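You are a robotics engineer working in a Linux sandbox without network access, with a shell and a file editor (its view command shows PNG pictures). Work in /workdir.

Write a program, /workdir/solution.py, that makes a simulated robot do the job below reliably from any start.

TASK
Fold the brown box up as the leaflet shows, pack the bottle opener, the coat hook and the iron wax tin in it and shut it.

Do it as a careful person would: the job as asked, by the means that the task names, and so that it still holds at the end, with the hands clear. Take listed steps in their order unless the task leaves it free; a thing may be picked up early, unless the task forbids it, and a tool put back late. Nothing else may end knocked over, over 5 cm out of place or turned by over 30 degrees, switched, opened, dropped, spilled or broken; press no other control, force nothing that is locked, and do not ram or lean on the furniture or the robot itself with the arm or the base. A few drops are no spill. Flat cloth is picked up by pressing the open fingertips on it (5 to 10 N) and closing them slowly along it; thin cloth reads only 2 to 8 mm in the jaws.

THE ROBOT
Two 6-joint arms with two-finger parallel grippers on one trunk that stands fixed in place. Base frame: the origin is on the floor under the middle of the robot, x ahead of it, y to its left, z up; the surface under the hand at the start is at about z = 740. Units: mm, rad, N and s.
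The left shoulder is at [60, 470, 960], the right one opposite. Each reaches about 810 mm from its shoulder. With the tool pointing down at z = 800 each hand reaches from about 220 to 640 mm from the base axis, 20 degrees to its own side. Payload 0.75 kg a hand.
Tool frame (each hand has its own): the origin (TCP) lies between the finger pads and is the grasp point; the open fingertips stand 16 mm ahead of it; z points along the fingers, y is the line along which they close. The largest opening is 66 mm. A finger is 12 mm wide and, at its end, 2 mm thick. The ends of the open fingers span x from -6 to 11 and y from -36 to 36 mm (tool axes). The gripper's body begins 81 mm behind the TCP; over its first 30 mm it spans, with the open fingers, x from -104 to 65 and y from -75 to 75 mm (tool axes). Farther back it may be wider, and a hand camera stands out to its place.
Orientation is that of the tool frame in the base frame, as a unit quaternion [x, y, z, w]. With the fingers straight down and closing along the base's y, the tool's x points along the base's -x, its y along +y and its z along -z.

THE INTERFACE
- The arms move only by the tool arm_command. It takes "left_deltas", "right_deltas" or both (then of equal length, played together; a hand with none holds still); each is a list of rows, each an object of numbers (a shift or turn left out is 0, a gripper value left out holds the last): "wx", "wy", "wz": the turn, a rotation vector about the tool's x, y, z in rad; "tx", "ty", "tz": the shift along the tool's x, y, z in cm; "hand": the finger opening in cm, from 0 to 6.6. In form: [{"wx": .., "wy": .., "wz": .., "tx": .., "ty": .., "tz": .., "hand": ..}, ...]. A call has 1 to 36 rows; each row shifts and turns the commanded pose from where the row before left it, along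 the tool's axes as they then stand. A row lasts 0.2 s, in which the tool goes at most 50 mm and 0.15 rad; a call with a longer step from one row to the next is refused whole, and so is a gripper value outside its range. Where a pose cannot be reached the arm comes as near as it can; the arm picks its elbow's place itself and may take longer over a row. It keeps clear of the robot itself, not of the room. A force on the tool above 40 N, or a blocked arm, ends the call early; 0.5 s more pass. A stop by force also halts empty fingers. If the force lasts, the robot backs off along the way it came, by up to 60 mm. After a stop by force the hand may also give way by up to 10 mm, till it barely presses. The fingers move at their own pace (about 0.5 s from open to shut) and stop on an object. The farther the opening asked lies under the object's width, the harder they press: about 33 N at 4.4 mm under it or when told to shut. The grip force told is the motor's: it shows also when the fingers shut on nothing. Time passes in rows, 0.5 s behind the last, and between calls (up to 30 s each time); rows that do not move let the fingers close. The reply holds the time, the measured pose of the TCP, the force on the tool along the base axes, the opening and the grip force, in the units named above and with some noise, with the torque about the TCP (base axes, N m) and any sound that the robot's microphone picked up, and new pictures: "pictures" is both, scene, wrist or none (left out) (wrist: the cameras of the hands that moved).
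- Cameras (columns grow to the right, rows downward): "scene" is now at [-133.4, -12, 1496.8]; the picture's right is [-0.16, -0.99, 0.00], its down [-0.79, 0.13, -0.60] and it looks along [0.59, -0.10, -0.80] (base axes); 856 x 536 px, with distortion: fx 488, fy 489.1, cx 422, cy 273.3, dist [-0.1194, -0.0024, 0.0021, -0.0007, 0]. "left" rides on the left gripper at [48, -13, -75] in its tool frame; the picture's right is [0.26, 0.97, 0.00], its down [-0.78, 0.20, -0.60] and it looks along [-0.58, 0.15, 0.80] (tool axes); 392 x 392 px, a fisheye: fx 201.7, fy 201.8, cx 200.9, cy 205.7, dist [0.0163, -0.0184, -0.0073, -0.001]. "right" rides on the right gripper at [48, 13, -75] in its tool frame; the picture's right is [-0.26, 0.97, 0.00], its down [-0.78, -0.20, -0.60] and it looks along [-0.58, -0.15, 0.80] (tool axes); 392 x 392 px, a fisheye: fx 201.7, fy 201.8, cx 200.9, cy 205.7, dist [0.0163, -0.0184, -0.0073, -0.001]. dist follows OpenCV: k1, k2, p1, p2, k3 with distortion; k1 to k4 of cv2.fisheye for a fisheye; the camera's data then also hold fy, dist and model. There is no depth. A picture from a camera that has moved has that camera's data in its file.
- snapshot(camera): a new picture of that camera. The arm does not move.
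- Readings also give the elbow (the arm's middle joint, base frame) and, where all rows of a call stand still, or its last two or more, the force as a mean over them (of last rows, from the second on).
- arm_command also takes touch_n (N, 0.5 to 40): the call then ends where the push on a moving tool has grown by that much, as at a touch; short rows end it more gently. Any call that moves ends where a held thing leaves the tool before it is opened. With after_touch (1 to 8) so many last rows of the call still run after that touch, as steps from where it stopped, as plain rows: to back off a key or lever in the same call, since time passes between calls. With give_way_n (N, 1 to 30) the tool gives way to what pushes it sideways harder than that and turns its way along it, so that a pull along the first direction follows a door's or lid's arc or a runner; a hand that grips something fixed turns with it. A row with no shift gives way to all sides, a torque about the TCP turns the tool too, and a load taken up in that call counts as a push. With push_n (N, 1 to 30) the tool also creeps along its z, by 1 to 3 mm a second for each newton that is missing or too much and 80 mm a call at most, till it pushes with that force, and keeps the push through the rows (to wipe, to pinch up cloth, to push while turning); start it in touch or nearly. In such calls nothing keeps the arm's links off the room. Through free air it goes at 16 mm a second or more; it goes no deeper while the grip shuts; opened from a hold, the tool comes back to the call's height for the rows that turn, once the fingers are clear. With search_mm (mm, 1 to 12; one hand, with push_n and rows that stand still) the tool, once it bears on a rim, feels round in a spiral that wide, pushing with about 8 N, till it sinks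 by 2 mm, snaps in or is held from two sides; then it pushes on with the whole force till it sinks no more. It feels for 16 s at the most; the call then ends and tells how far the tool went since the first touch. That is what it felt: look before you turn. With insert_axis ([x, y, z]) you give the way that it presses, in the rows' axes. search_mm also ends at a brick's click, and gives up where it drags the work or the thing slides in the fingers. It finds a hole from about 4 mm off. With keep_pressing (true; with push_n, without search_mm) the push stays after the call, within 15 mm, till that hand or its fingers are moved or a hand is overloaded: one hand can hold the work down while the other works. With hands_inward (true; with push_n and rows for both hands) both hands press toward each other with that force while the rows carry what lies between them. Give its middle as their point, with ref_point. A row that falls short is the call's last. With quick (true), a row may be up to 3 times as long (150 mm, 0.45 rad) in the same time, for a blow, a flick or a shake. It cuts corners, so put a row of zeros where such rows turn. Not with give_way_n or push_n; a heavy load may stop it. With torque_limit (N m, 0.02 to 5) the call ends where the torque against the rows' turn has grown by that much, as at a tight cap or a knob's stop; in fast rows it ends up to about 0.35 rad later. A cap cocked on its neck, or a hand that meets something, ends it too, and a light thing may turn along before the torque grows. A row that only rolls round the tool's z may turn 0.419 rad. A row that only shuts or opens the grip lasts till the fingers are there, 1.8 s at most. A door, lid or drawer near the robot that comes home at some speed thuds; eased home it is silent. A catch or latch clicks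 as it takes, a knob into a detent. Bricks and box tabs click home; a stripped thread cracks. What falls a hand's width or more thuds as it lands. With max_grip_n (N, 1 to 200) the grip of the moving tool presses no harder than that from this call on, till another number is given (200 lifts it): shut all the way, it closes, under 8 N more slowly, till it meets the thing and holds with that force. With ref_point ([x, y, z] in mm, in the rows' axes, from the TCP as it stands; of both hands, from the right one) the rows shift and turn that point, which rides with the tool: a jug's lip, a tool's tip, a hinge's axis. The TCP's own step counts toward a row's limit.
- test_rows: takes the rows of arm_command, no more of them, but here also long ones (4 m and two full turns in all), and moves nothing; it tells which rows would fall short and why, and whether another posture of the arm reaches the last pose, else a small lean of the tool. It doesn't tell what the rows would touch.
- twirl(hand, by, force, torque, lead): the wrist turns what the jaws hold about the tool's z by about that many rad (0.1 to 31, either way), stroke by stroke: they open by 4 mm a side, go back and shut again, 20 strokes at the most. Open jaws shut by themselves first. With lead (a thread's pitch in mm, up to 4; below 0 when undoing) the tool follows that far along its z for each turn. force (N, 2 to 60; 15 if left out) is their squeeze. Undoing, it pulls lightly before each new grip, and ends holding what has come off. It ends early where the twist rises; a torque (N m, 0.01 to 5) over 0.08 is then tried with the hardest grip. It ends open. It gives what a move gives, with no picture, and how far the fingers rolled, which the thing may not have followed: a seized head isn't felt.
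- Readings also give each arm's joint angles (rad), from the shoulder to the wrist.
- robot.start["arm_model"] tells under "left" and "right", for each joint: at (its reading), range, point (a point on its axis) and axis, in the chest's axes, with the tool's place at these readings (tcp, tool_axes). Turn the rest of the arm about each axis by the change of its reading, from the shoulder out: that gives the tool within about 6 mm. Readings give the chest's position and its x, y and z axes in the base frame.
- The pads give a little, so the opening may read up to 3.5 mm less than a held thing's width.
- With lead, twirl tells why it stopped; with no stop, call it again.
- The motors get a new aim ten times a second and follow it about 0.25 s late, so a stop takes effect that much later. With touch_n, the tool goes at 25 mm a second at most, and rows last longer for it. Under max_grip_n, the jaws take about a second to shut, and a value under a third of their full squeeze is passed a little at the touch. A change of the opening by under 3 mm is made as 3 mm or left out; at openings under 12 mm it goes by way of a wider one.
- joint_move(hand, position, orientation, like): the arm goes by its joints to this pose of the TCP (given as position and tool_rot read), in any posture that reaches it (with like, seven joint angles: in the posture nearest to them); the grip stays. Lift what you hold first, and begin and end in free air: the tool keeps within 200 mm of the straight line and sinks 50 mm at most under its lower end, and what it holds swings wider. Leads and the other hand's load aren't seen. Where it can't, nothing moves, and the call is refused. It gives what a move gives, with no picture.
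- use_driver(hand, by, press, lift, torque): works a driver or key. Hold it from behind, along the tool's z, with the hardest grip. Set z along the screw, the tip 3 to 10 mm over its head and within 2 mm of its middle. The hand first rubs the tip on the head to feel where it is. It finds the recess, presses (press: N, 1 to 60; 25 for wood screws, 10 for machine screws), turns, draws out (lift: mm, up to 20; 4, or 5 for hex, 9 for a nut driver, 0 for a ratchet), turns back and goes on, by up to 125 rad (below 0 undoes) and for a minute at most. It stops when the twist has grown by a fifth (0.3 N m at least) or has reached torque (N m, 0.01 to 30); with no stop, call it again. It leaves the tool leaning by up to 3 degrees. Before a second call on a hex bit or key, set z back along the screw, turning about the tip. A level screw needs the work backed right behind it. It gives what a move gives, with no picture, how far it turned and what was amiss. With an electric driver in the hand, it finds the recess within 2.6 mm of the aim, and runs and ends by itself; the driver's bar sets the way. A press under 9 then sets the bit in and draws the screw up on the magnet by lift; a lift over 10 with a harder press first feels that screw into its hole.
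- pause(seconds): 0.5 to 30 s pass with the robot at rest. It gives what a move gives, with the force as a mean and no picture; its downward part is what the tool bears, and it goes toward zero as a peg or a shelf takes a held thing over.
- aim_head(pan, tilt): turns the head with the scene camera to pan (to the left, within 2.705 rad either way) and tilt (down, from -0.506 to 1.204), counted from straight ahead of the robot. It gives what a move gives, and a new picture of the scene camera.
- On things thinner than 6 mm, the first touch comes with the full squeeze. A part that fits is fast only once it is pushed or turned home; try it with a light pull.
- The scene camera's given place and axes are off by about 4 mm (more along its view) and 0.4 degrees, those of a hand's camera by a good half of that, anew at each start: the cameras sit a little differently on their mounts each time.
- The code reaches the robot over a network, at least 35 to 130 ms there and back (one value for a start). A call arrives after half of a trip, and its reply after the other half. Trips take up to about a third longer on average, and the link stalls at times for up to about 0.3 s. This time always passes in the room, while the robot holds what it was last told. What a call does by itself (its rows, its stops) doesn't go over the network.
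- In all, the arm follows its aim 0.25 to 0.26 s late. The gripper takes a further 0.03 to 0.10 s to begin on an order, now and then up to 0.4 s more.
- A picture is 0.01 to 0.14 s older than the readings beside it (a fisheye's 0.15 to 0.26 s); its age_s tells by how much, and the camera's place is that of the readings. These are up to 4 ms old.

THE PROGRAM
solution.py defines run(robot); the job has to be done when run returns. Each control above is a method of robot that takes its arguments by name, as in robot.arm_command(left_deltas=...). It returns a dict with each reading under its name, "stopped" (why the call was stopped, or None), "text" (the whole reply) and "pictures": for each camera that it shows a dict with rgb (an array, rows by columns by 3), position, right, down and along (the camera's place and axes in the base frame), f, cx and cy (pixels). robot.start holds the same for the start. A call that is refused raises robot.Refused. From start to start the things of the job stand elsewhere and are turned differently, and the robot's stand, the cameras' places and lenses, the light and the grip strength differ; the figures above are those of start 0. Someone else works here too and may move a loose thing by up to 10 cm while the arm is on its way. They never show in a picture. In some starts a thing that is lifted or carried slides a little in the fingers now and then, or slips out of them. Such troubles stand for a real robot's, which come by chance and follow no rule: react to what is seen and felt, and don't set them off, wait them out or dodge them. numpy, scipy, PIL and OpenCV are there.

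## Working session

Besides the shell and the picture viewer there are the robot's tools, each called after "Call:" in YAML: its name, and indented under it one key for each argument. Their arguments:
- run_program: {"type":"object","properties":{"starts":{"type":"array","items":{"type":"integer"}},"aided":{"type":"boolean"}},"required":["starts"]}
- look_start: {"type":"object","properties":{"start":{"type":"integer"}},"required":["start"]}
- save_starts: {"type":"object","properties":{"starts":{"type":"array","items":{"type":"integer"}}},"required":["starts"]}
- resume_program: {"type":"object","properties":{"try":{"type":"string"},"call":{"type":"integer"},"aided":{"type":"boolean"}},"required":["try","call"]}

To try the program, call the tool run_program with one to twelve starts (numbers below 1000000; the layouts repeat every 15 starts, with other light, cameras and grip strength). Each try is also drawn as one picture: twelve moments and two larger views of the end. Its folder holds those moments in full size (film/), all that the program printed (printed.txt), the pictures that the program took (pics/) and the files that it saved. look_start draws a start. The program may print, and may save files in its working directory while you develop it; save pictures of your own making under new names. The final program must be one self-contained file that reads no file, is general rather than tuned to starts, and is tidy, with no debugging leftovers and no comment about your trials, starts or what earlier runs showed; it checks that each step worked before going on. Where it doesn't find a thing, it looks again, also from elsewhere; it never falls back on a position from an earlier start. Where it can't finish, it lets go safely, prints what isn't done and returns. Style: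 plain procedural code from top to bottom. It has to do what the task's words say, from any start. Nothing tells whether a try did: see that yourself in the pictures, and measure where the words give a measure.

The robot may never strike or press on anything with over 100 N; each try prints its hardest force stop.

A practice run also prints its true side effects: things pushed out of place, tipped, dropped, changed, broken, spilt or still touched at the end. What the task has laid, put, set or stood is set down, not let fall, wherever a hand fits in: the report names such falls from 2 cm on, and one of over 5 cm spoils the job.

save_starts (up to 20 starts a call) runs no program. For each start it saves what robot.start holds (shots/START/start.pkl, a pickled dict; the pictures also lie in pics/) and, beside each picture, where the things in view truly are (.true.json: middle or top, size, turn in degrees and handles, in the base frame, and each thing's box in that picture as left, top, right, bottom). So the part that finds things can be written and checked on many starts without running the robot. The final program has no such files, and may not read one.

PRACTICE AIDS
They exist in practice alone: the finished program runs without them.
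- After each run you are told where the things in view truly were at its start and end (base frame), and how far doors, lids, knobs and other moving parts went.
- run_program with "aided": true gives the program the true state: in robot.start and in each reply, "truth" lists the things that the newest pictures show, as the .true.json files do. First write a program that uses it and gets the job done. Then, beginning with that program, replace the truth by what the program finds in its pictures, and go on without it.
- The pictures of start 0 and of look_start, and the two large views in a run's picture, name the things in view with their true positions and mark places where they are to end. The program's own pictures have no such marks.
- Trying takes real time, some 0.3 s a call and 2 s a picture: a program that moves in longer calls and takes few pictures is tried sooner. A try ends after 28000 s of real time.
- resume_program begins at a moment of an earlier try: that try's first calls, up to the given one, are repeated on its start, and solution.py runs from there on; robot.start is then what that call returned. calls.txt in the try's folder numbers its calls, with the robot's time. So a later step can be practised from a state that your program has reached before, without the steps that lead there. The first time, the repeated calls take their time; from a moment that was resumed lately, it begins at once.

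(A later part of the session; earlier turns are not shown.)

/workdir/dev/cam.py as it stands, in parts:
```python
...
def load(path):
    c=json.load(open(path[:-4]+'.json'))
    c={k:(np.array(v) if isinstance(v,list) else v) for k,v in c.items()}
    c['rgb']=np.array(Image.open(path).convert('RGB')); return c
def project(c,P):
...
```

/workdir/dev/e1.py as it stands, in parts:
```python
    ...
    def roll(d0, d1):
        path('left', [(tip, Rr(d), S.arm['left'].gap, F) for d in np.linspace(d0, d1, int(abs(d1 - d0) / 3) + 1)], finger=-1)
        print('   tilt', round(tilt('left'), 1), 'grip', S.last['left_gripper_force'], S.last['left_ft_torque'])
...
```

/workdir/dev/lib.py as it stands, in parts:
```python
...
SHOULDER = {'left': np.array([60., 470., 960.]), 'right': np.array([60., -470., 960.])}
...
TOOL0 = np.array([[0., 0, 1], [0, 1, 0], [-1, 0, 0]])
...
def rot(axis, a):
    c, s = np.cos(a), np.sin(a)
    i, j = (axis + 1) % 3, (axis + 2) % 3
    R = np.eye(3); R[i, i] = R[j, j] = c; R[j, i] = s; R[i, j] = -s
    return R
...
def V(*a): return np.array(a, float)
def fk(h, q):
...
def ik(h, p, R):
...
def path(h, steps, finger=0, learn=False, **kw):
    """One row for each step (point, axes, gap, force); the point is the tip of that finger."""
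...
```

View /workdir/pics/m.png

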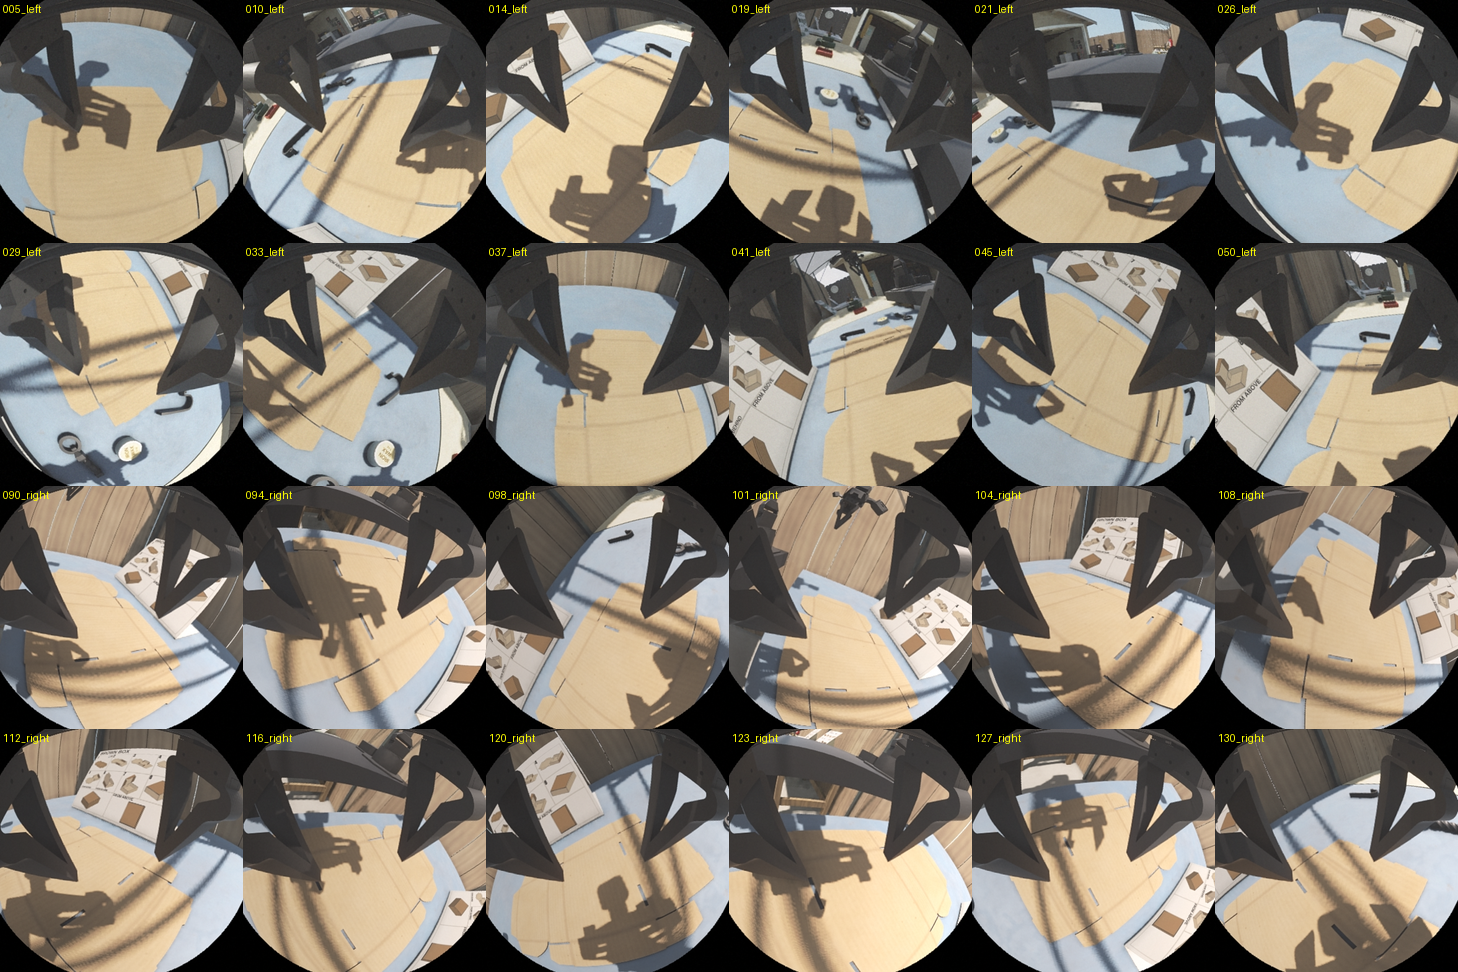

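```bash
cd /workdir && cat > dev/fit0.py <<'EOF'
import sys; sys.path.insert(0,'/workdir/dev')
import numpy as np, cv2, pickle
from cam import project
from scipy.spatial.transform import Rotation as Rot
from scipy.ndimage import map_coordinates
HALF=[(0,-178),(31.5,-178),(33,-180.5),(67,-180.5),(68.5,-178),(88,-178),(88,-132),(91.5,-126),(93,-130),(131,-130),(138,-122),(138,-75),(140,-73),(140,73),(138,75),(138,122),(131,130),(93,130),(90,130),(108,140),(120,155),(127,175),(127,240),(87,267),(85,269),(69,308),(0,308)]
def outline(half=HALF, step=4):
    P=np.array(half+[(-u,v) for u,v in half[::-1]],float); pts=[];nr=[];ids=[]
    for i,(a,b) in enumerate(zip(P,np.roll(P,-1,0))):
        L=np.linalg.norm(b-a)
        if L<9: continue
        n=max(1,int((L-5)/step)); t=(b-a)/L
        for s in np.linspace(3,L-3,n): pts.append(a+t*s); nr.append((t[1],-t[0])); ids.append(i)
    return np.array(pts),np.array(nr),np.array(ids)
def prep(c):
    c={k:(np.array(v,float) if isinstance(v,(list,tuple)) else v) for k,v in c.items()}
    im=cv2.GaussianBlur(c['rgb'].astype(np.float32),(0,0),0.6)
    c['tone']=(im[...,0]-im[...,2])/(im[...,0]+im[...,2]+20)
    c['im']=im
    return c
def moved(c,x):
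    R=Rot.from_rotvec(x[3:]/100).as_matrix(); d=dict(c)
    d['position']=c['position']+x[:3]
    for k in ('right','down','along'): d[k]=R@c[k]
    return d
def world(pose,pts,nr,c):
    a=np.radians(pose[2]); R=np.array([[np.cos(a),-np.sin(a)],[np.sin(a),np.cos(a)]])
    P=np.c_[pts@R.T+pose[:2],np.full(len(pts),743.)]; N=np.c_[nr@R.T,np.zeros(len(pts))]
    P[((c['position']-P)*N).sum(1)>0,2]=740
    return P,N
def search(c,P,N,reach):
    T=np.cross([0,0,1.],N); p=project(c,P); t=project(c,P+T)-p; t/=np.linalg.norm(t,axis=1)[:,None]
    n=np.c_[t[:,1],-t[:,0]]; n*=np.sign(((project(c,P+N)-p)*n).sum(1))[:,None]
    s=np.arange(-reach-3,reach+3.01,0.5); q=p[:,None]+n[:,None]*s[None,:,None]
    prof=map_coordinates(c['tone'],[q[...,1],q[...,0]],order=1,cval=0)
    ins,out=prof[:,:-10],prof[:,10:]; g=prof[:,4:-6]-prof[:,6:-4]; s=s[5:-5]
    score=np.where((ins>0.1)&(out<-0.05),g,0)
    k=np.argmax(score*(1-0.5*np.abs(s)/(reach+1)),1); i=np.arange(len(k)); ok=(score[i,k]>0.03)&(k>0)&(k<len(s)-1)
    k=np.clip(k,1,len(s)-2); a,b,d=g[i,k-1],g[i,k],g[i,k+1]
    off=s[k]+0.5*np.clip(0.5*(a-d)/np.minimum(a-2*b+d,-1e-6),-1,1)
    ok&=((P-c['position'])@c['along']>0.25*np.linalg.norm(P-c['position'],axis=1))
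    return p+n*off[:,None],n,ok
def fitcam(c,pose,pts,nr,x=None):
    x=np.zeros(6) if x is None else x.copy(); prior=np.array([1/15.]*3+[1/8.]*3)
    for reach in (22,22,14,8,5,3,3):
        d=moved(c,x); P,N=world(pose,pts,nr,d); q,n,ok=search(d,P,N,reach)
        f=lambda x:((project(moved(c,x),P[ok])-q[ok])*n[ok]).sum(1)
        for _ in range(4):
            r=f(x); J=np.stack([(f(x+e*0.01)-r)/0.01 for e in np.eye(6)],1); w=1/(1+(r/(0.15*reach))**2)/(0.15*reach)**2
            H=J.T@(J*w[:,None])+np.diag(prior**2); x=x-np.linalg.solve(H,J.T@(w*r)+prior**2*x)
    r=f(x)
    return x,r,ok,np.linalg.inv(H)
if __name__=='__main__':
    np.set_printoptions(precision=1,suppress=True,linewidth=200)
    D=pickle.load(open('/workdir/runs/018_start0/cal.pkl','rb')); pose=np.array([433,9.7,-0.7])
    pts,nr,ids=outline(); s=3; U,Vv=np.meshgrid(np.arange(160,-160,-1/s),np.arange(325,-195,-1/s),indexing='ij')
    a=np.radians(pose[2]); G=np.stack([pose[0]+U*np.cos(a)-Vv*np.sin(a),pose[1]+U*np.sin(a)+Vv*np.cos(a),U*0+743],-1)
    acc=np.zeros(U.shape+(3,)); wt=np.zeros(U.shape)
    for h,c,info in D:
        c=prep(c); x,r,ok,C=fitcam(c,pose,pts,nr)
        print(h[0],x[:3],x[3:]*0.573,ok.sum(),'med',round(np.median(np.abs(r)),2),'sd',np.sqrt(np.diag(C)).max().round(2),end=' || ' if h!='scene' else '\n')
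        if h=='scene' or ok.sum()<60: continue
        d=moved(c,x); m=project(d,G).astype(np.float32); im=cv2.remap(c['rgb'],m[...,0],m[...,1],cv2.INTER_CUBIC).astype(float)
        v=G-d['position']; dist=np.linalg.norm(v,axis=-1); w=(-v[...,2]/dist)**6/dist**4*(cv2.erode((im.max(-1)>110).astype(np.uint8),np.ones((1,1)))*0.98+0.02)*(im.max(-1)>25)*((v@d['along'])/dist>0.6)
        acc+=im*w[...,None]; wt+=w
    out=(acc/np.maximum(wt,1e-20)[...,None]).astype(np.uint8)
    for u,v in HALF: cv2.circle(out,(int((325-v)*s),int((160-u)*s)),2,(255,0,0),-1)
    cv2.imwrite('/workdir/pics/mosaic.png',out[...,::-1])
EOF
python3 dev/fit0.py
```

```text
s [ -0.7   8.4 -10.7] [-0.2 -0.9 -0.4] 311 med 0.18 sd 1.88
l [-2.  -1.2  1.6] [ 0.4 -1.7 -1. ] 110 med 0.32 sd 0.74 || l [0.2 0.2 1.1] [ 0.7 -1.1  0.1] 133 med 0.24 sd 0.67 || l [ 0.6 -1.5 -1.5] [-0.3 -1.9 -1.2] 156 med 0.2 sd 0.39 || l [-6.8  3.4 -7.1] [-0.9 -2.6  1.7] 83 med 0.31 sd 1.97 || l [-5.8  5.3 -7.4] [-0.5 -1.8  1. ] 107 med 0.3 sd 1.14 || l [-1.3 -1.8 -3.1] [ 1.  -2.3 -0.7] 126 med 0.24 sd 0.96 || l [-3.2  1.6 -3.6] [ 0.4 -2.1  0. ] 125 med 0.13 sd 1.32 || l [1.  3.7 3.8] [-0.5 -0.6 -0.7] 108 med 0.15 sd 1.68 || l [-3.4 -1.8 -1.5] [-0.  -2.4 -0.7] 153 med 0.17 sd 1.0 || l [ 0.7 -0.4  2. ] [ 1.1 -0.9 -0.2] 113 med 0.33 sd 1.04 || l [-0.6  2.3 -1.9] [ 0.5 -2.2 -1. ] 176 med 0.21 sd 0.32 || l [  8.2   2.6 -11.9] [-2.2 -1.5 -1.7] 93 med 0.21 sd 2.84 || l [ 5.9  4.8 -1.7] [-1.  -0.8 -0.9] 86 med 0.14 sd 1.62 || l [ 0.9 -0.7  1.7] [ 0.3 -1.6 -0.5] 161 med 0.39 sd 0.63 || l [-1.8 -0.8 -3.9] [-0.6 -2.5 -0.2] 82 med 0.19 sd 1.39 || l [ 5.3  2.9 -0.9] [-1.1 -1.1 -2.2] 99 med 0.19 sd 1.14 || l [-2.9 -0.3 -5.3] [ 0.8 -2.6  0. ] 151 med 0.15 sd 0.5 || l [ 0.3 -2.   0. ] [ 0.8 -1.7  0.3] 139 med 0.19 sd 0.6 || l [ 1.4 -2.3 -0. ] [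 0.7 -1.6 -0.2] 153 med 0.27 sd 0.49 || l [-1.3 -1.9 -0.2] [ 0.2 -2.1 -0.7] 130 med 0.16 sd 1.02 || l [-0.  -0.4  0.3] [ 0.1 -1.7 -0.2] 94 med 0.16 sd 0.88 || l [-2.6 -0.4 -3.9] [ 0.1 -2.6  0.3] 77 med 0.16 sd 1.69 || r [ -1.4  10.7 -10.7] [-0.6  0.1  1.5] 15 med 0.24 sd 9.79 || r [ 1.2 -0.   0.8] [-1.7 -0.6  1.5] 31 med 0.11 sd 15.0 || r [-2.5 -0.2  2.5] [ 2.  -0.9 -1.7] 8 med 0.1 sd 14.99 || r [ 3.7 -0.   4.3] [0.8 0.4 0.9] 27 med 0.09 sd 15.0 || r [ 0.9 -0.   1.6] [-1.7 -0.8  0.8] 7 med 0.08 sd 15.0 || r [ 9.7 -0.3  8. ] [-0.4  0.9  0.7] 28 med 0.16 sd 14.98 || r [-2.9  0.  -0.2] [-1.8 -1.6  0.3] 7 med 0.46 sd 15.0 || r [-0.7  6.4 -1.4] [-0.9  0.8  1.3] 30 med 0.16 sd 2.73 || r [-7.1 -0.1  3.9] [-3.6 -0.6  1.4] 9 med 0.11 sd 15.0 || r [2.  0.1 2.9] [-0.4 -0.5  0.8] 34 med 0.15 sd 15.0 || r [-0.1  0.   0.3] [0.3 0.2 0.2] 15 med 0.13 sd 15.0 || r [5.2 0.1 3.3] [-1.9 -0.1  0. ] 16 med 0.07 sd 14.99 || r [ 2.3 -0.   1.9] [-1.  -0.2  1.2] 32 med 0.09 sd 15.0 || r [ 3.5 -0.   3.8] [-0.8 -0.8  0.7] 15 med 0.19 sd 15.0 || r [ 6.7  3.7 -9. ] [-1.8  3.6  0.4] 18 med 0.18 sd 7.31 || r [-6.3 18.2 -3.2] [-1.5 -2.7  1.6] 31 med 0.19 sd 7.22 || r [0.9 0.  0.5] [-1.2 -0.6  0.8] 24 med 0.07 sd 15.0 || r [ 0.7 -0.   1.8] [-1.3 -1.1  0.9] 7 med 0.12 sd 15.0 || r [ 1.2 -0.   0.6] [ 0.1  0.2 -0.3] 25 med 0.35 sd 15.0 || r [ 1.3 -0.   0.4] [-1.9 -0.3  0.7] 20 med 0.07 sd 15.0 || r [ 1.1  0.  -1. ] [-2.1 -1.   0.6] 27 med 0.11 sd 15.0 || r [ 0.  -0.   2.2] [-1.3 -0.2  0.7] 21 med 0.07 sd 15.0 || 
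```

View /workdir/pics/mosaic.png

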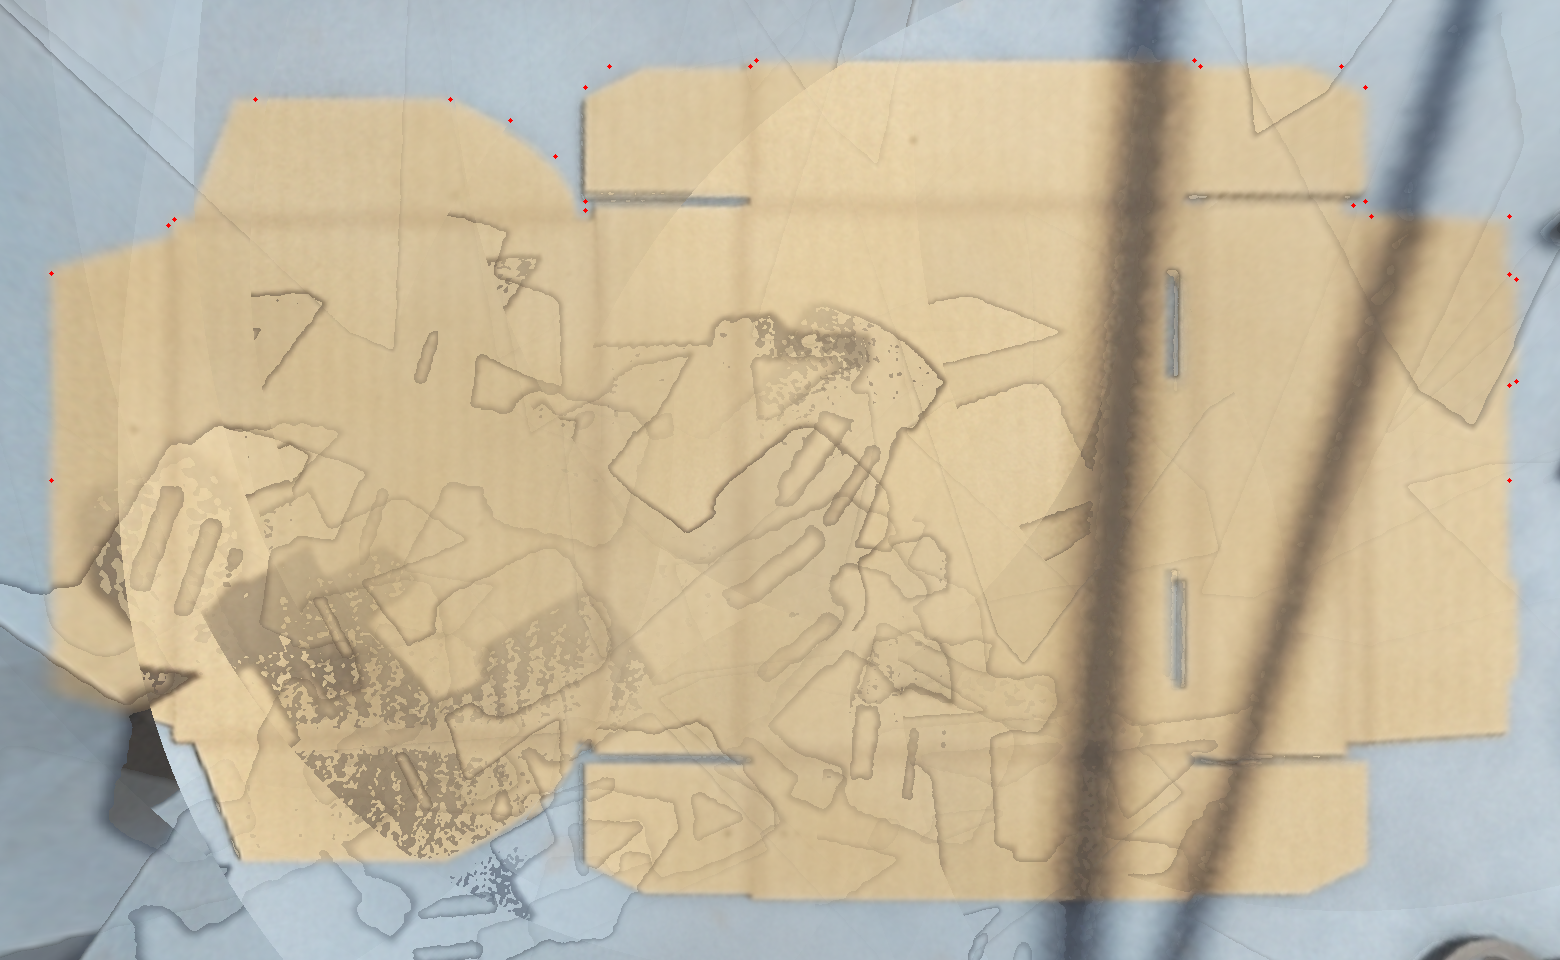

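```bash
cd /workdir && cat > dev/tones.py <<'EOF'
import sys; sys.path.insert(0,'/workdir/dev')
from cam import *
import json
np.set_printoptions(precision=2,suppress=True,linewidth=200)
from PIL import Image
W=np.zeros((5*130,9*130,3),np.uint8)
for k in range(15):
    for j,n in enumerate(('scene','left','right')):
        c=load(f'/workdir/shots/{k}/pics/000_{n}.png')
        u,v=np.meshgrid(np.arange(270,600,2.),np.arange(-350,400,2.)); m=project(c,np.stack([u,v,u*0+740],-1)).astype(np.float32)
        im=cv2.remap(c['rgb'],m[...,0],m[...,1],cv2.INTER_LINEAR).reshape(-1,3).astype(float); im=im[im.max(1)>20]
        t=(im[:,0]-im[:,2])/(im[:,0]+im[:,2]+20); b=im.sum(1)/3
        H=np.histogram2d(b,t,bins=(128,128),range=((0,256),(-.4,.4)))[0]
        H=np.clip(np.log1p(H)*50,0,255).astype(np.uint8)[::-1]
        r,cc=k//3,(k%3)*3+j
        W[r*130:r*130+128,cc*130:cc*130+128]=H[...,None]; W[r*130:r*130+128,cc*130+64,0]=200; W[r*130:r*130+130,cc*130+129,2]=255
Image.fromarray(W).save('/workdir/pics/tones.png')
EOF
python3 dev/tones.py
```

```text
(no output)
```

View /workdir/pics/tones.png

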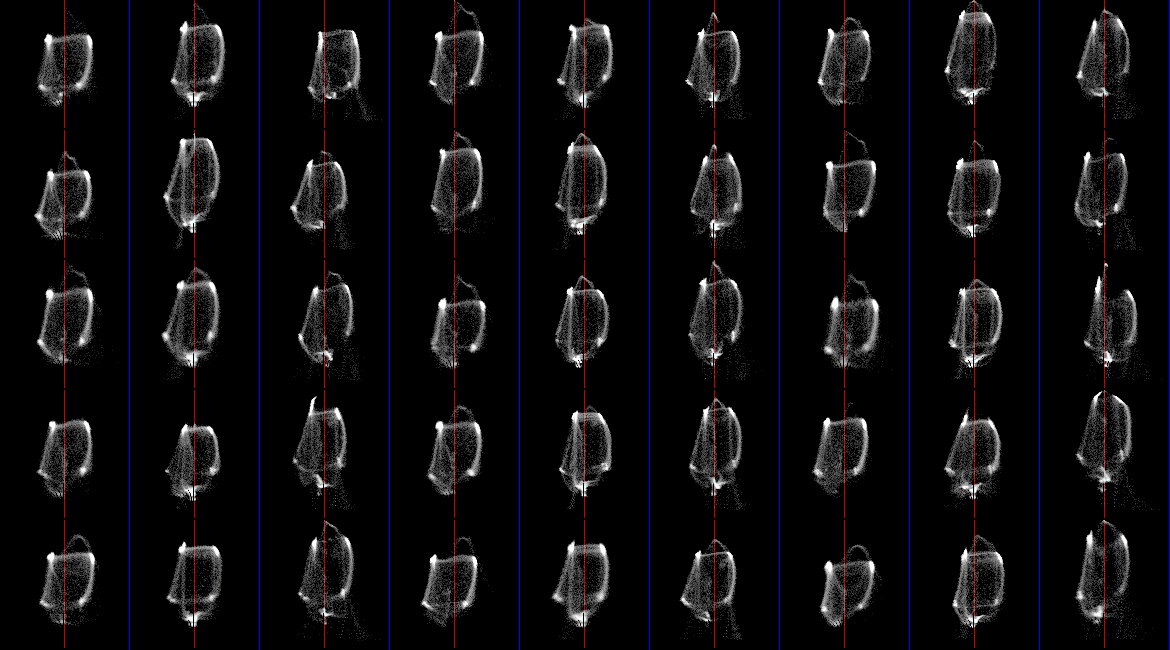

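```bash
cd /workdir && python3 - <<'EOF'
s=open('dev/fit0.py').read()
s=s.replace(s[s.index('HALF='):s.index('def outline')],'''HALF=[(0,-177.7),(31.5,-177.7),(33,-180.5),(67,-180.5),(68.5,-177.7),(86,-177.7),(88,-132),(91.5,-126),(95,-130),(126.7,-130),(137.5,-110),(137.5,-75),(140,-73),(140,73),(137.5,75),(137.5,110),(126.7,130),(95,130),(88,130.5),(105,141.7),(118.3,158.3),(126.7,176),(126.7,246.7),(87,260),(87,267),(81,268),(70,307.7),(0,307.7)]
''')
s=s.replace("    c['im']=im\n","    c['im']=im; c['table']=(c['tone']<-0.06+0.085*np.clip((im.mean(2)-70)/70,0,1)).astype(np.float32)\n")
s=s.replace("score=np.where((ins>0.1)&(out<-0.05),g,0)","tab=map_coordinates(c['table'],[q[:,10:,1],q[:,10:,0]],order=0,cval=0); score=np.where((ins>0.05)&(tab>0)&(ins-out>0.09),g,0)")
s=s.replace("score[i,k]>0.03","score[i,k]>0.015")
s=s[:s.index("if __name__")]
open('dev/fit0.py','w').write(s)
EOF
cat > dev/fit1.py <<'EOF'
from fit0 import *
np.set_printoptions(precision=1,suppress=True,linewidth=200)
pts,nr,ids=outline()
POSE={0:(433,9.7,-0.7),8:(441,164.4,0.3),3:(419,82,-2.7)}
OUT={}; res=[]
for k,pose in POSE.items():
    D=pickle.load(open(f'/workdir/runs/018_start{k}/cal.pkl','rb')); pose=np.array(pose); OUT[k]=[]
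    for h,c,info in D:
        c=prep(c); x,r,ok,C=fitcam(c,pose,pts,nr); d=moved(c,x)
        P,N=world(pose,pts,nr,d); q,n,ok=search(d,P,N,3)
        sc=((project(d,P+N)-project(d,P))*n).sum(1); e=((q-project(d,P))*n).sum(1)/sc
        res+= [(i,e[i],sc[i]) for i in np.nonzero(ok)[0] if h!='scene']
        OUT[k].append(dict(h=h,info=info,x=x,cam={a:b for a,b in c.items() if a not in('rgb','tone','im','table')},idx=np.nonzero(ok)[0],q=q[ok],n=n[ok],z=P[ok,2],C=C))
    for h in ('left','right'):
        X=np.array([o['x'] for o in OUT[k] if o['h']==h])*[1,1,1,.573,.573,.573]; print(k,h,'n',[len(o['idx']) for o in OUT[k] if o['h']==h],'\n  mean',X.mean(0),'sd',X.std(0))
pickle.dump(OUT,open('/workdir/dev/obs.pkl','wb'))
res=np.array(res); Pp=HALF+[(-u,v) for u,v in HALF[::-1]]
for i in np.unique(ids):
    m=(ids[res[:,0].astype(int)]==i)&(res[:,2]>0.5)
    if m.sum()>10: print(Pp[i],Pp[(i+1)%len(Pp)],m.sum(),np.median(res[m,1]).round(2),end='; ')
EOF
cd dev && python3 fit1.py
```

```text
0 left n [113, 159, 198, 86, 118, 141, 147, 132, 155, 180, 236, 128, 92, 188, 97, 111, 164, 177, 244, 134, 161, 97] 
  mean [-0.9  0.  -1.1  0.1 -1.9 -0.3] sd [2.2 1.9 2.7 0.6 0.4 0.7]
0 right n [138, 252, 186, 232, 232, 222, 100, 239, 94, 191, 193, 113, 206, 180, 227, 190, 177, 197, 166, 130, 175, 196] 
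  mean [ 1.3  5.   1.5 -1.4 -0.4  0.8] sd [1.8 1.3 1.2 0.4 0.4 0.5]
8 left n [115, 202, 86, 122, 148, 142, 154, 183, 92, 141, 229, 131, 95, 194, 96, 110, 134, 251, 135, 157, 95, 153] 
  mean [ 0.7  4.   3.6 -0.8 -0.9 -2.2] sd [3.  2.2 2.2 0.9 0.7 0.5]
8 right n [227, 234, 166, 234, 191, 230, 161, 197, 247, 148, 232, 109, 162, 191, 192, 223, 192, 184, 134, 192, 209, 162] 
  mean [ 2.5  4.8 -3.8 -2.7 -0.1 -1. ] sd [3.4 1.4 3.9 0.6 0.8 0.9]
3 left n [112, 204, 87, 155, 113, 121, 149, 147, 125, 152, 151, 99, 79, 236, 51, 16, 193, 99, 40, 158, 48, 262] 
  mean [-4.4 -3.7 -2.4  2.5 -3.1 -4.9] sd [4.  3.  3.1 0.7 0.8 1. ]
3 right n [229, 253, 185, 231, 156, 237, 228, 232, 194, 191, 121, 212, 194, 231, 196, 224, 183, 130, 168, 189, 178, 142] 
  mean [-0.9  4.4 -0.2 -0.5 -1.   0.9] sd [1.2 1.6 1.5 0.5 0.4 0.4]
(0, -177.7) (31.5, -177.7) 257 -0.16; (33, -180.5) (67, -180.5) 260 -0.17; (68.5, -177.7) (86, -177.7) 113 -0.46; (86, -177.7) (88, -132) 388 -0.01; (95, -130) (126.7, -130) 325 1.04; (126.7, -130) (137.5, -110) 71 1.22; (137.5, -110) (137.5, -75) 149 0.45; (140, -73) (140, 73) 984 -0.16; (137.5, 75) (137.5, 110) 220 0.1; (137.5, 110) (126.7, 130) 81 0.47; (126.7, 130) (95, 130) 181 -0.09; (88, 130.5) (105, 141.7) 117 -0.09; (105, 141.7) (118.3, 158.3) 269 -0.12; (118.3, 158.3) (126.7, 176) 129 -0.48; (126.7, 176) (126.7, 246.7) 262 0.11; (126.7, 246.7) (87, 260) 113 0.02; (81, 268) (70, 307.7) 101 -0.02; (70, 307.7) (0, 307.7) 165 0.02; (0, 307.7) (-70, 307.7) 144 0.09; (-70, 307.7) (-81, 268) 80 0.14; (-87, 260) (-126.7, 246.7) 97 -0.29; (-126.7, 246.7) (-126.7, 176) 640 0.22; (-126.7, 176) (-118.3, 158.3) 160 -0.54; (-118.3, 158.3) (-105, 141.7) 207 -0.38; (-105, 141.7) (-88, 130.5) 101 0.07; (-95, 130) (-126.7, 130) 208 -0.11; (-126.7, 130) (-137.5, 110) 176 0.39; (-137.5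, 110) (-137.5, 75) 382 0.14; (-140, 73) (-140, -73) 2310 -0.14; (-137.5, -75) (-137.5, -110) 500 0.5; (-137.5, -110) (-126.7, -130) 241 1.11; (-126.7, -130) (-95, -130) 378 0.46; (-88, -132) (-86, -177.7) 613 -0.04; (-86, -177.7) (-68.5, -177.7) 100 -0.39; (-67, -180.5) (-33, -180.5) 222 0.0; (-31.5, -177.7) (0, -177.7) 249 -0.1; 
```

```bash
cd /workdir/dev && cat > fit2.py <<'EOF'
from fit0 import *
from lib import fk, ik, jac, V
from scipy.optimize import least_squares
np.set_printoptions(precision=1,suppress=True,linewidth=200)
OUT=pickle.load(open('obs.pkl','rb')); pts,nr,ids=outline()
POSE={0:(433,9.7,-0.7),8:(441,164.4,0.3),3:(419,82,-2.7)}
def grav(h,q):
    p,R,P,A=fk(h,q); s,e,w=P[0],P[2],P[3]; t=np.zeros(6)
    for m,at,n in ((.79,s+.7*(e-s),2),(.73,e+.6*(w-e),3),(.8,w+R@V(-15,0,80),6)):
        t[:n]+=(np.cross(A,at-P)[:,2]*-9.81*m/1000)[:n]
    return t
def run(k,h,terms):
    O=[o for o in OUT[k] if o['h']==h and len(o['idx'])>70]
    for o in O:
        p=V(*o['info']['p']); R=Rot.from_quat(o['info']['quat']).as_matrix(); o['q0']=ik(h,p,R); o['tau']=grav(h,o['q0']); c=o['cam']
        o['m']=(R.T@(c['position']-p),R.T@np.stack([c['right'],c['down'],c['along']],1))
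    def f(x,split=False):
        pose=np.array(POSE[k])+x[:3]; a=np.radians(pose[2]); G=pts@np.array([[np.cos(a),np.sin(a)],[-np.sin(a),np.cos(a)]])+pose[:2]; rs=[]
        for o in O:
            dq=x[9:15].copy(); i=15
            for t in terms:
                dq+=x[i:i+6]*{'g':o['tau'],'s':o['info']['sign'],'b':np.tanh(o['tau']/0.05),'q':o['q0'],'sin':np.sin(o['q0']),'cos':np.cos(o['q0'])}[t]; i+=6
            p,R=fk(h,o['q0']+np.radians(dq))[:2]; A=R@Rot.from_rotvec(np.radians(x[6:9])).as_matrix()@o['m'][1]
            c=dict(o['cam'],position=p+R@(o['m'][0]+x[3:6]),right=A[:,0],down=A[:,1],along=A[:,2])
            rs.append(((project(c,np.c_[G[o['idx']],o['z']])-o['q'])*o['n']).sum(1))
        if split: return rs
        return np.r_[np.concatenate(rs),x[:3]/[.5,.5,.3],x[3:6]/1.5,x[6:9]/.25,x[9:]/2]
    s=least_squares(f,np.zeros(15+6*len(terms)),loss='soft_l1',f_scale=0.5); x=s.x
    print(k,h[0],terms,'med %.3f'%np.median(np.abs(np.concatenate(f(x,True)))),'pose',x[:3],'mount',x[3:6],x[6:9],'off',x[9:15],*[np.array2string(y,precision=2) for y in x[15:].reshape(-1,6)])
if __name__=='__main__':
  for terms in ((),('g',),('g','s','b')):
    for k in POSE:
        for h in ('left','right'): run(k,h,terms)
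EOF
python3 fit2.py
```

```text
0 l () med 0.426 pose [-0.   0.   0.1] mount [-0.5  0.8 -2.9] [ 0.  -0.2 -0. ] off [-0.4  0.2  0.3  1.4 -1.5 -0.5]
0 r () med 0.292 pose [-0.4 -5.1 -0.1] mount [-1.   0.9 -1.5] [ 0.1 -0.3 -0.1] off [ 0.2  0.5 -0.8 -1.3  1.4 -0.1]
8 l () med 0.453 pose [ 1.  -0.7  0.1] mount [-0.1  2.3 -4.9] [ 0.  -0.2  0. ] off [ 0.2  0.3 -0.4 -0.7 -0.1  2.9]
8 r () med 0.627 pose [ -0.3 -11.6  -0.6] mount [-2.6 -0.2  1.3] [ 0.4 -0.  -0. ] off [-0.  -0.   0.3 -2.6  2.2  2.4]
3 l () med 0.552 pose [ 1.1 -0.5 -0.1] mount [-0.5 -1.5 -3. ] [-0.2 -0.4  0. ] off [-1.5  0.8 -0.6  4.2 -0.4  1.7]
3 r () med 0.417 pose [-0.2 -3.4  0.1] mount [-0.1 -1.1 -1. ] [-0.  -0.7  0. ] off [ 0.4  0.2 -0.  -1.4  0.1 -0. ]
0 l ('g',) med 0.399 pose [-0.6  1.2  0.1] mount [-0.4  1.  -3.1] [ 0.  -0.2 -0. ] off [-0.4 -0.1  0.1  1.5 -1.7 -0.5] [-0.    0.    0.21 -0.47 -0.31 -2.47]
0 r ('g',) med 0.269 pose [-0.5 -5.6 -0.1] mount [-1.2  1.  -1. ] [ 0.1 -0.3 -0. ] off [ 0.1  0.4 -1.  -1.3  1.4 -0.1] [-0.   -0.01  0.11  0.37 -0.09 -0.02]
8 l ('g',) med 0.417 pose [-0.1  0.   0.2] mount [-0.2  2.1 -3.5] [-0.  -0.2  0. ] off [ 0.2 -0.3 -0.4 -0.8 -0.2  2.8] [-0.    0.01  0.16  0.93  0.19 -1.33]
8 r ('g',) med 0.592 pose [ -0.3 -12.5  -0.6] mount [-2.5 -0.3  1.9] [ 0.4 -0.1 -0. ] off [-0.1  0.  -2.2 -2.6  2.4  2.4] [-0.   -0.04  0.77  0.33 -1.15 -2.67]
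3 l ('g',) med 0.505 pose [-0.6  1.3  0. ] mount [-0.7 -1.5 -1.9] [-0.2 -0.4  0. ] off [-1.6 -0.1 -0.2  4.2 -0.6  1.6] [-0.    0.05  0.13 -0.11  0.21 -2.4 ]
3 r ('g',) med 0.370 pose [-0.2 -3.   0.1] mount [-0.6 -1.5  0.2] [-0.1 -0.6  0. ] off [ 0.5  0.2 -1.2 -1.4 -0.1 -0. ] [-0.   -0.04  0.42  0.14  0.11 -0.63]
0 l ('g', 's', 'b') med 0.379 pose [-0.4  0.7  0.1] mount [-0.3  0.8 -2.8] [-0.  -0.2 -0.1] off [-0.4  0.  -0.2  1.5 -1.8 -0.6] [-0.   -0.01  0.31 -0.43 -0.44 -1.14] [-0.03 -0.04 -0.07 -0.02 -0.12 -0.09] [-0.    0.01 -0.15  0.03  0.01 -0.09]
0 r ('g', 's', 'b') med 0.252 pose [-0.5 -5.1 -0.1] mount [-1.3  0.9 -0.7] [ 0.1 -0.3 -0. ] off [ 0.2  0.2 -0.5 -1.3  1.4 -0.1] [ 0.   -0.01  0.11  0.45  0.13  0.65] [-0.01 -0.04 -0.01 -0.03  0.   -0.08] [ 0.    0.2  -0.51 -0.01 -0.01 -0.05]
8 l ('g', 's', 'b') med 0.390 pose [ 0.4 -0.4  0.1] mount [-0.4  2.1 -3.3] [ 0.  -0.3  0. ] off [ 0.2  0.  -0.3 -0.8 -0.2  2.9] [ 0.   -0.02  0.2   1.38 -0.52  0.83] [-0.05 -0.04 -0.08 -0.03 -0.07 -0.16] [ 0.    0.   -0.31 -0.06  0.14 -0.14]
8 r ('g', 's', 'b') med 0.382 pose [-0.3 -9.7 -0.6] mount [-2.7 -1.3  2.1] [ 0.2 -0.1  0. ] off [ 0.1  0.   0.3 -2.7  3.4  2.6] [  0.     0.02  -0.16  -1.02   0.78 -12.78] [ 0.   -0.13 -0.18 -0.07 -0.14 -0.28] [ 0.    0.01  0.34  0.24 -1.32  0.82]
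3 l ('g', 's', 'b') med 0.404 pose [-0.1  0.2  0. ] mount [-0.6 -1.7 -2.1] [-0.2 -0.3  0. ] off [-1.6  0.1 -0.   4.2 -0.5  1.6] [ 0.    0.05  0.01 -0.21 -1.2  -2.69] [-0.05 -0.07 -0.16 -0.09 -0.02 -0.12] [ 0.    0.07 -0.02 -0.02  0.23  0.03]
3 r ('g', 's', 'b') med 0.340 pose [-0.2 -2.8  0.1] mount [-0.7 -1.2 -0.4] [-0.  -0.6  0. ] off [ 0.5  0.  -0.2 -1.4  0.  -0. ] [-0.    0.    0.14  0.37 -0.    7.3 ] [-0.03 -0.05 -0.06 -0.07 -0.03 -0.08] [ 0.    0.05 -0.21 -0.09 -0.05 -0.54]
```

```bash
cd /workdir/dev && cat > fit3.py <<'EOF'
from fit2 import *
from lib import rot, SHOULDER, TOOL0
def chain(h,q,e):
    """e: (7,6) small shifts (mm) and turns (deg) before each joint and at the tool"""
    p=SHOULDER[h].copy(); R=np.eye(3)
    for j,(ax,a,t) in enumerate(((2,q[0],(0,0,0)),(1,q[1],(59.55,0,300)),(1,q[2]-np.pi/2,(300,0,0)),(0,q[3],(0,0,0)),(1,q[4],(70,0,0)),(0,q[5],(130,0,0)),(0,0,(0,0,0)))):
        p=p+R@e[j,:3]; R=R@Rot.from_rotvec(np.radians(e[j,3:])).as_matrix()@rot(ax,a); p=p+R@t
    return p,R@TOOL0
def run(k,h,free,terms=(),intr=False,ret=False):
    O=[o for o in OUT[k] if o['h']==h and len(o['idx'])>70]
    for o in O:
        p=V(*o['info']['p']); R=Rot.from_quat(o['info']['quat']).as_matrix(); o['q0']=ik(h,p,R); o['tau']=grav(h,o['q0']); c=o['cam']
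        o['m']=(R.T@(c['position']-p),R.T@np.stack([c['right'],c['down'],c['along']],1))
    pose=np.array(POSE[k]); a=np.radians(pose[2]); G=pts@np.array([[np.cos(a),np.sin(a)],[-np.sin(a),np.cos(a)]])+pose[:2]
    nf=len(free); fi=tuple(np.array(free).T)
    def f(x,split=False):
        rs=[]; e=np.zeros((7,6)); e[fi]=x[15:15+nf]
        for o in O:
            dq=x[9:15].copy(); i=15+nf
            for t in terms:
                dq+=x[i:i+6]*{'g':o['tau'],'s':o['info']['sign'],'b':np.tanh(o['tau']/0.05),'q':o['q0'],'sin':np.sin(o['q0']),'cos':np.cos(o['q0'])}[t]; i+=6
            p,R=chain(h,o['q0']+np.radians(dq),e); A=R@Rot.from_rotvec(np.radians(x[6:9])).as_matrix()@o['m'][1]
            c=dict(o['cam'],position=p+R@(o['m'][0]+x[3:6]),right=A[:,0],down=A[:,1],along=A[:,2])
            if intr: c['f']=c['f']+x[0]; c['fy']=c['fy']+x[0]; c['cx']=c['cx']+x[1]; c['cy']=c['cy']+x[2]
            rs.append(((project(c,np.c_[G[o['idx']],o['z']])-o['q'])*o['n']).sum(1))
        if split: return rs
        return np.r_[np.concatenate(rs),x[:3]/2,x[3:6]/1.5,x[6:9]/.25,x[9:]/3]
    s=least_squares(f,np.zeros(15+nf+6*len(terms)),loss='soft_l1',f_scale=0.5,max_nfev=15); x=s.x
    print(k,h[0],'med %.3f'%np.median(np.abs(np.concatenate(f(x,True)))),'intr',x[:3],'mount',x[3:6],x[6:9],'off',x[9:15],'free',x[15:15+nf],*[np.array2string(y,precision=2) for y in x[15+nf:].reshape(-1,6)])
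    if ret: return f(x,True)
if __name__=='__main__':
  base=[(0,0),(0,1),(0,2),(0,3),(0,4)]
  for free,terms,intr in ((base,(),False),(base,(),True),(base,('g','s','b'),True)):
    print(free,terms,intr)
    for k in POSE:
        for h in ('left','right'): run(k,h,free,terms,intr)
EOF
time python3 fit3.py
```

```text
[(0, 0), (0, 1), (0, 2), (0, 3), (0, 4)] () False
0 l med 0.371 intr [0. 0. 0.] mount [-0.7  0.8 -2. ] [ 0.1 -0.1 -0. ] off [-0.6  1.1  0.5  1.3 -1.7 -0.6] free [-0.1  1.   0.6 -0.5 -1.1]
0 r med 0.284 intr [0. 0. 0.] mount [-0.9  1.1 -1.3] [ 0.2 -0.3 -0. ] off [ 0.2  0.2 -0.7 -1.3  1.4 -0.1] free [ 1.4  5.2  0.7 -0.2  0.3]
8 l med 0.421 intr [0. 0. 0.] mount [-0.7  2.3 -5.7] [ 0. -0. -0.] off [-0.   0.9 -0.6 -0.7 -0.2  2.9] free [-1.9  3.  -2.1 -0.4 -0.5]
8 r med 0.619 intr [0. 0. 0.] mount [-2.4 -0.2  2.3] [ 0.4 -0.  -0. ] off [ 0.5  0.4  0.1 -2.6  2.   2.4] free [6.2 7.2 4.7 0.  0.1]
3 l med 0.435 intr [0. 0. 0.] mount [-0.8 -1.  -1.7] [-0.  -0.4  0. ] off [-1.6  1.3 -0.3  4.  -0.6  1.6] free [-1.8 -0.4  0.5 -0.1 -0.9]
3 r med 0.400 intr [0. 0. 0.] mount [-0.  -1.  -0.8] [ 0.  -0.7  0. ] off [ 0.3  0.7 -0.2 -1.5 -0.  -0.1] free [-0.7  3.6  2.8  0.3  0. ]
[(0, 0), (0, 1), (0, 2), (0, 3), (0, 4)] () True
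0 l med 0.356 intr [0.4 0.9 1.4] mount [-0.6  1.2 -2.8] [-0.2 -0.4 -0. ] off [-0.6  1.3  0.4  1.3 -1.7 -0.7] free [-0.1  1.1  0.7 -0.5 -1.1]
0 r med 0.283 intr [-0.8  0.8  0.6] mount [-1.7  1.1 -0.5] [ 0.  -0.5 -0. ] off [ 0.2  0.1 -0.8 -1.3  1.4 -0.2] free [ 1.3  5.2  0.9 -0.3  0.3]
8 l med 0.422 intr [-0.5 -0.2  0.8] mount [-1.4  2.3 -5.3] [-0.  -0.2 -0. ] off [-0.   0.9 -0.6 -0.7 -0.2  2.9] free [-2.   3.  -2.2 -0.4 -0.6]
8 r med 0.608 intr [0.9 1.8 2.2] mount [-2.6  0.1  0.7] [ 0.1 -0.6 -0. ] off [ 0.5  0.8  0.  -2.6  2.   2.1] free [ 6.1  6.7  3.6  0.4 -0.1]
3 l med 0.439 intr [-0.1  0.3  0.3] mount [-0.9 -0.9 -1.7] [-0.1 -0.4  0. ] off [-1.6  1.3 -0.3  4.  -0.6  1.6] free [-1.9 -0.4  0.4 -0.1 -0.9]
3 r med 0.400 intr [-1.1  1.2 -0.3] mount [-1.  -0.9  0.6] [-0.3 -0.7 -0. ] off [ 0.3  0.4 -0.2 -1.4 -0.  -0.2] free [-0.7  3.8  2.7 -0.   0.1]
[(0, 0), (0, 1), (0, 2), (0, 3), (0, 4)] ('g', 's', 'b') True
0 l med 0.316 intr [0.9 0.7 1.2] mount [-0.1  0.9 -2.5] [-0.2 -0.4 -0.2] off [-0.6  1.1 -0.3  1.3 -1.9 -0.5] free [-0.7  1.9  3.3 -0.7 -1.1] [ 0.   -0.07  0.28  0.16  0.01 -0.67] [-0.01 -0.01 -0.07 -0.01 -0.1  -0.1 ] [ 0.    1.12 -0.33  0.05 -0.01 -0.03]
0 r med 0.243 intr [-0.6  1.   1.3] mount [-2.2  1.2  0.3] [ 0.  -0.6 -0.2] off [ 0.2  0.4 -0.6 -1.3  1.3 -0.1] free [1.1 4.5 2.6 0.1 0.1] [ 0.   -0.01  0.1   0.52  0.54  0.54] [-0.01 -0.04 -0.02 -0.05 -0.01 -0.04] [-0.    0.39 -0.59 -0.01 -0.06  0.03]
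8 l med 0.332 intr [ 0.1 -0.2  0.5] mount [-0.8  2.  -5.9] [-0.1 -0.2 -0. ] off [ 0.1 -0.4 -0.1 -0.6 -0.   3. ] free [ 1.4  1.3 -4.9 -0.3  0. ] [ 0.    0.05  0.18  0.56 -1.27  1.9 ] [-0.04 -0.02 -0.09 -0.09 -0.04 -0.11] [-0.   -0.4  -0.13 -0.08  0.2  -0.08]
8 r med 0.366 intr [ 0.7 -0.   1.8] mount [-3.1 -0.4  3.2] [ 0.3 -0.5  0.9] off [ 0.7  0.9  0.2 -2.7  2.7  1.7] free [ 5.9  4.2  2.5  1.2 -0.7] [-0.   -0.01 -0.1  -0.29  1.24 -5.7 ] [ 0.02 -0.13 -0.18 -0.07 -0.14 -0.28] [ 0.    0.9   0.2   0.25 -0.99  0.29]
3 l med 0.380 intr [ 0.8 -0.5  0.1] mount [-0.3 -1.9 -2.2] [-0.  -0.4 -0.4] off [-1.6  1.  -0.3  4.  -0.6  2.1] free [-3.2  0.9  2.  -0.2 -0.9] [ 0.   -0.04  0.01 -0.26 -1.15 -1.1 ] [-0.05 -0.07 -0.15 -0.07 -0.06 -0.11] [-0.    1.02 -0.33  0.02  0.22  0.04]
3 r med 0.329 intr [-0.3  1.2  0.8] mount [-1.2 -0.8  0.7] [-0.2 -0.9  0. ] off [ 0.4  0.4 -0.3 -1.4 -0.2 -0.2] free [-0.9  2.9  3.1  0.2 -0.1] [ 0.   -0.02  0.14  0.65  0.12  6.43] [-0.02 -0.04 -0.07 -0.04 -0.04 -0.02] [ 0.    0.38 -0.27 -0.09 -0.05 -0.47]
real	0m17.434s
user	0m33.276s
sys	0m0.096s
```

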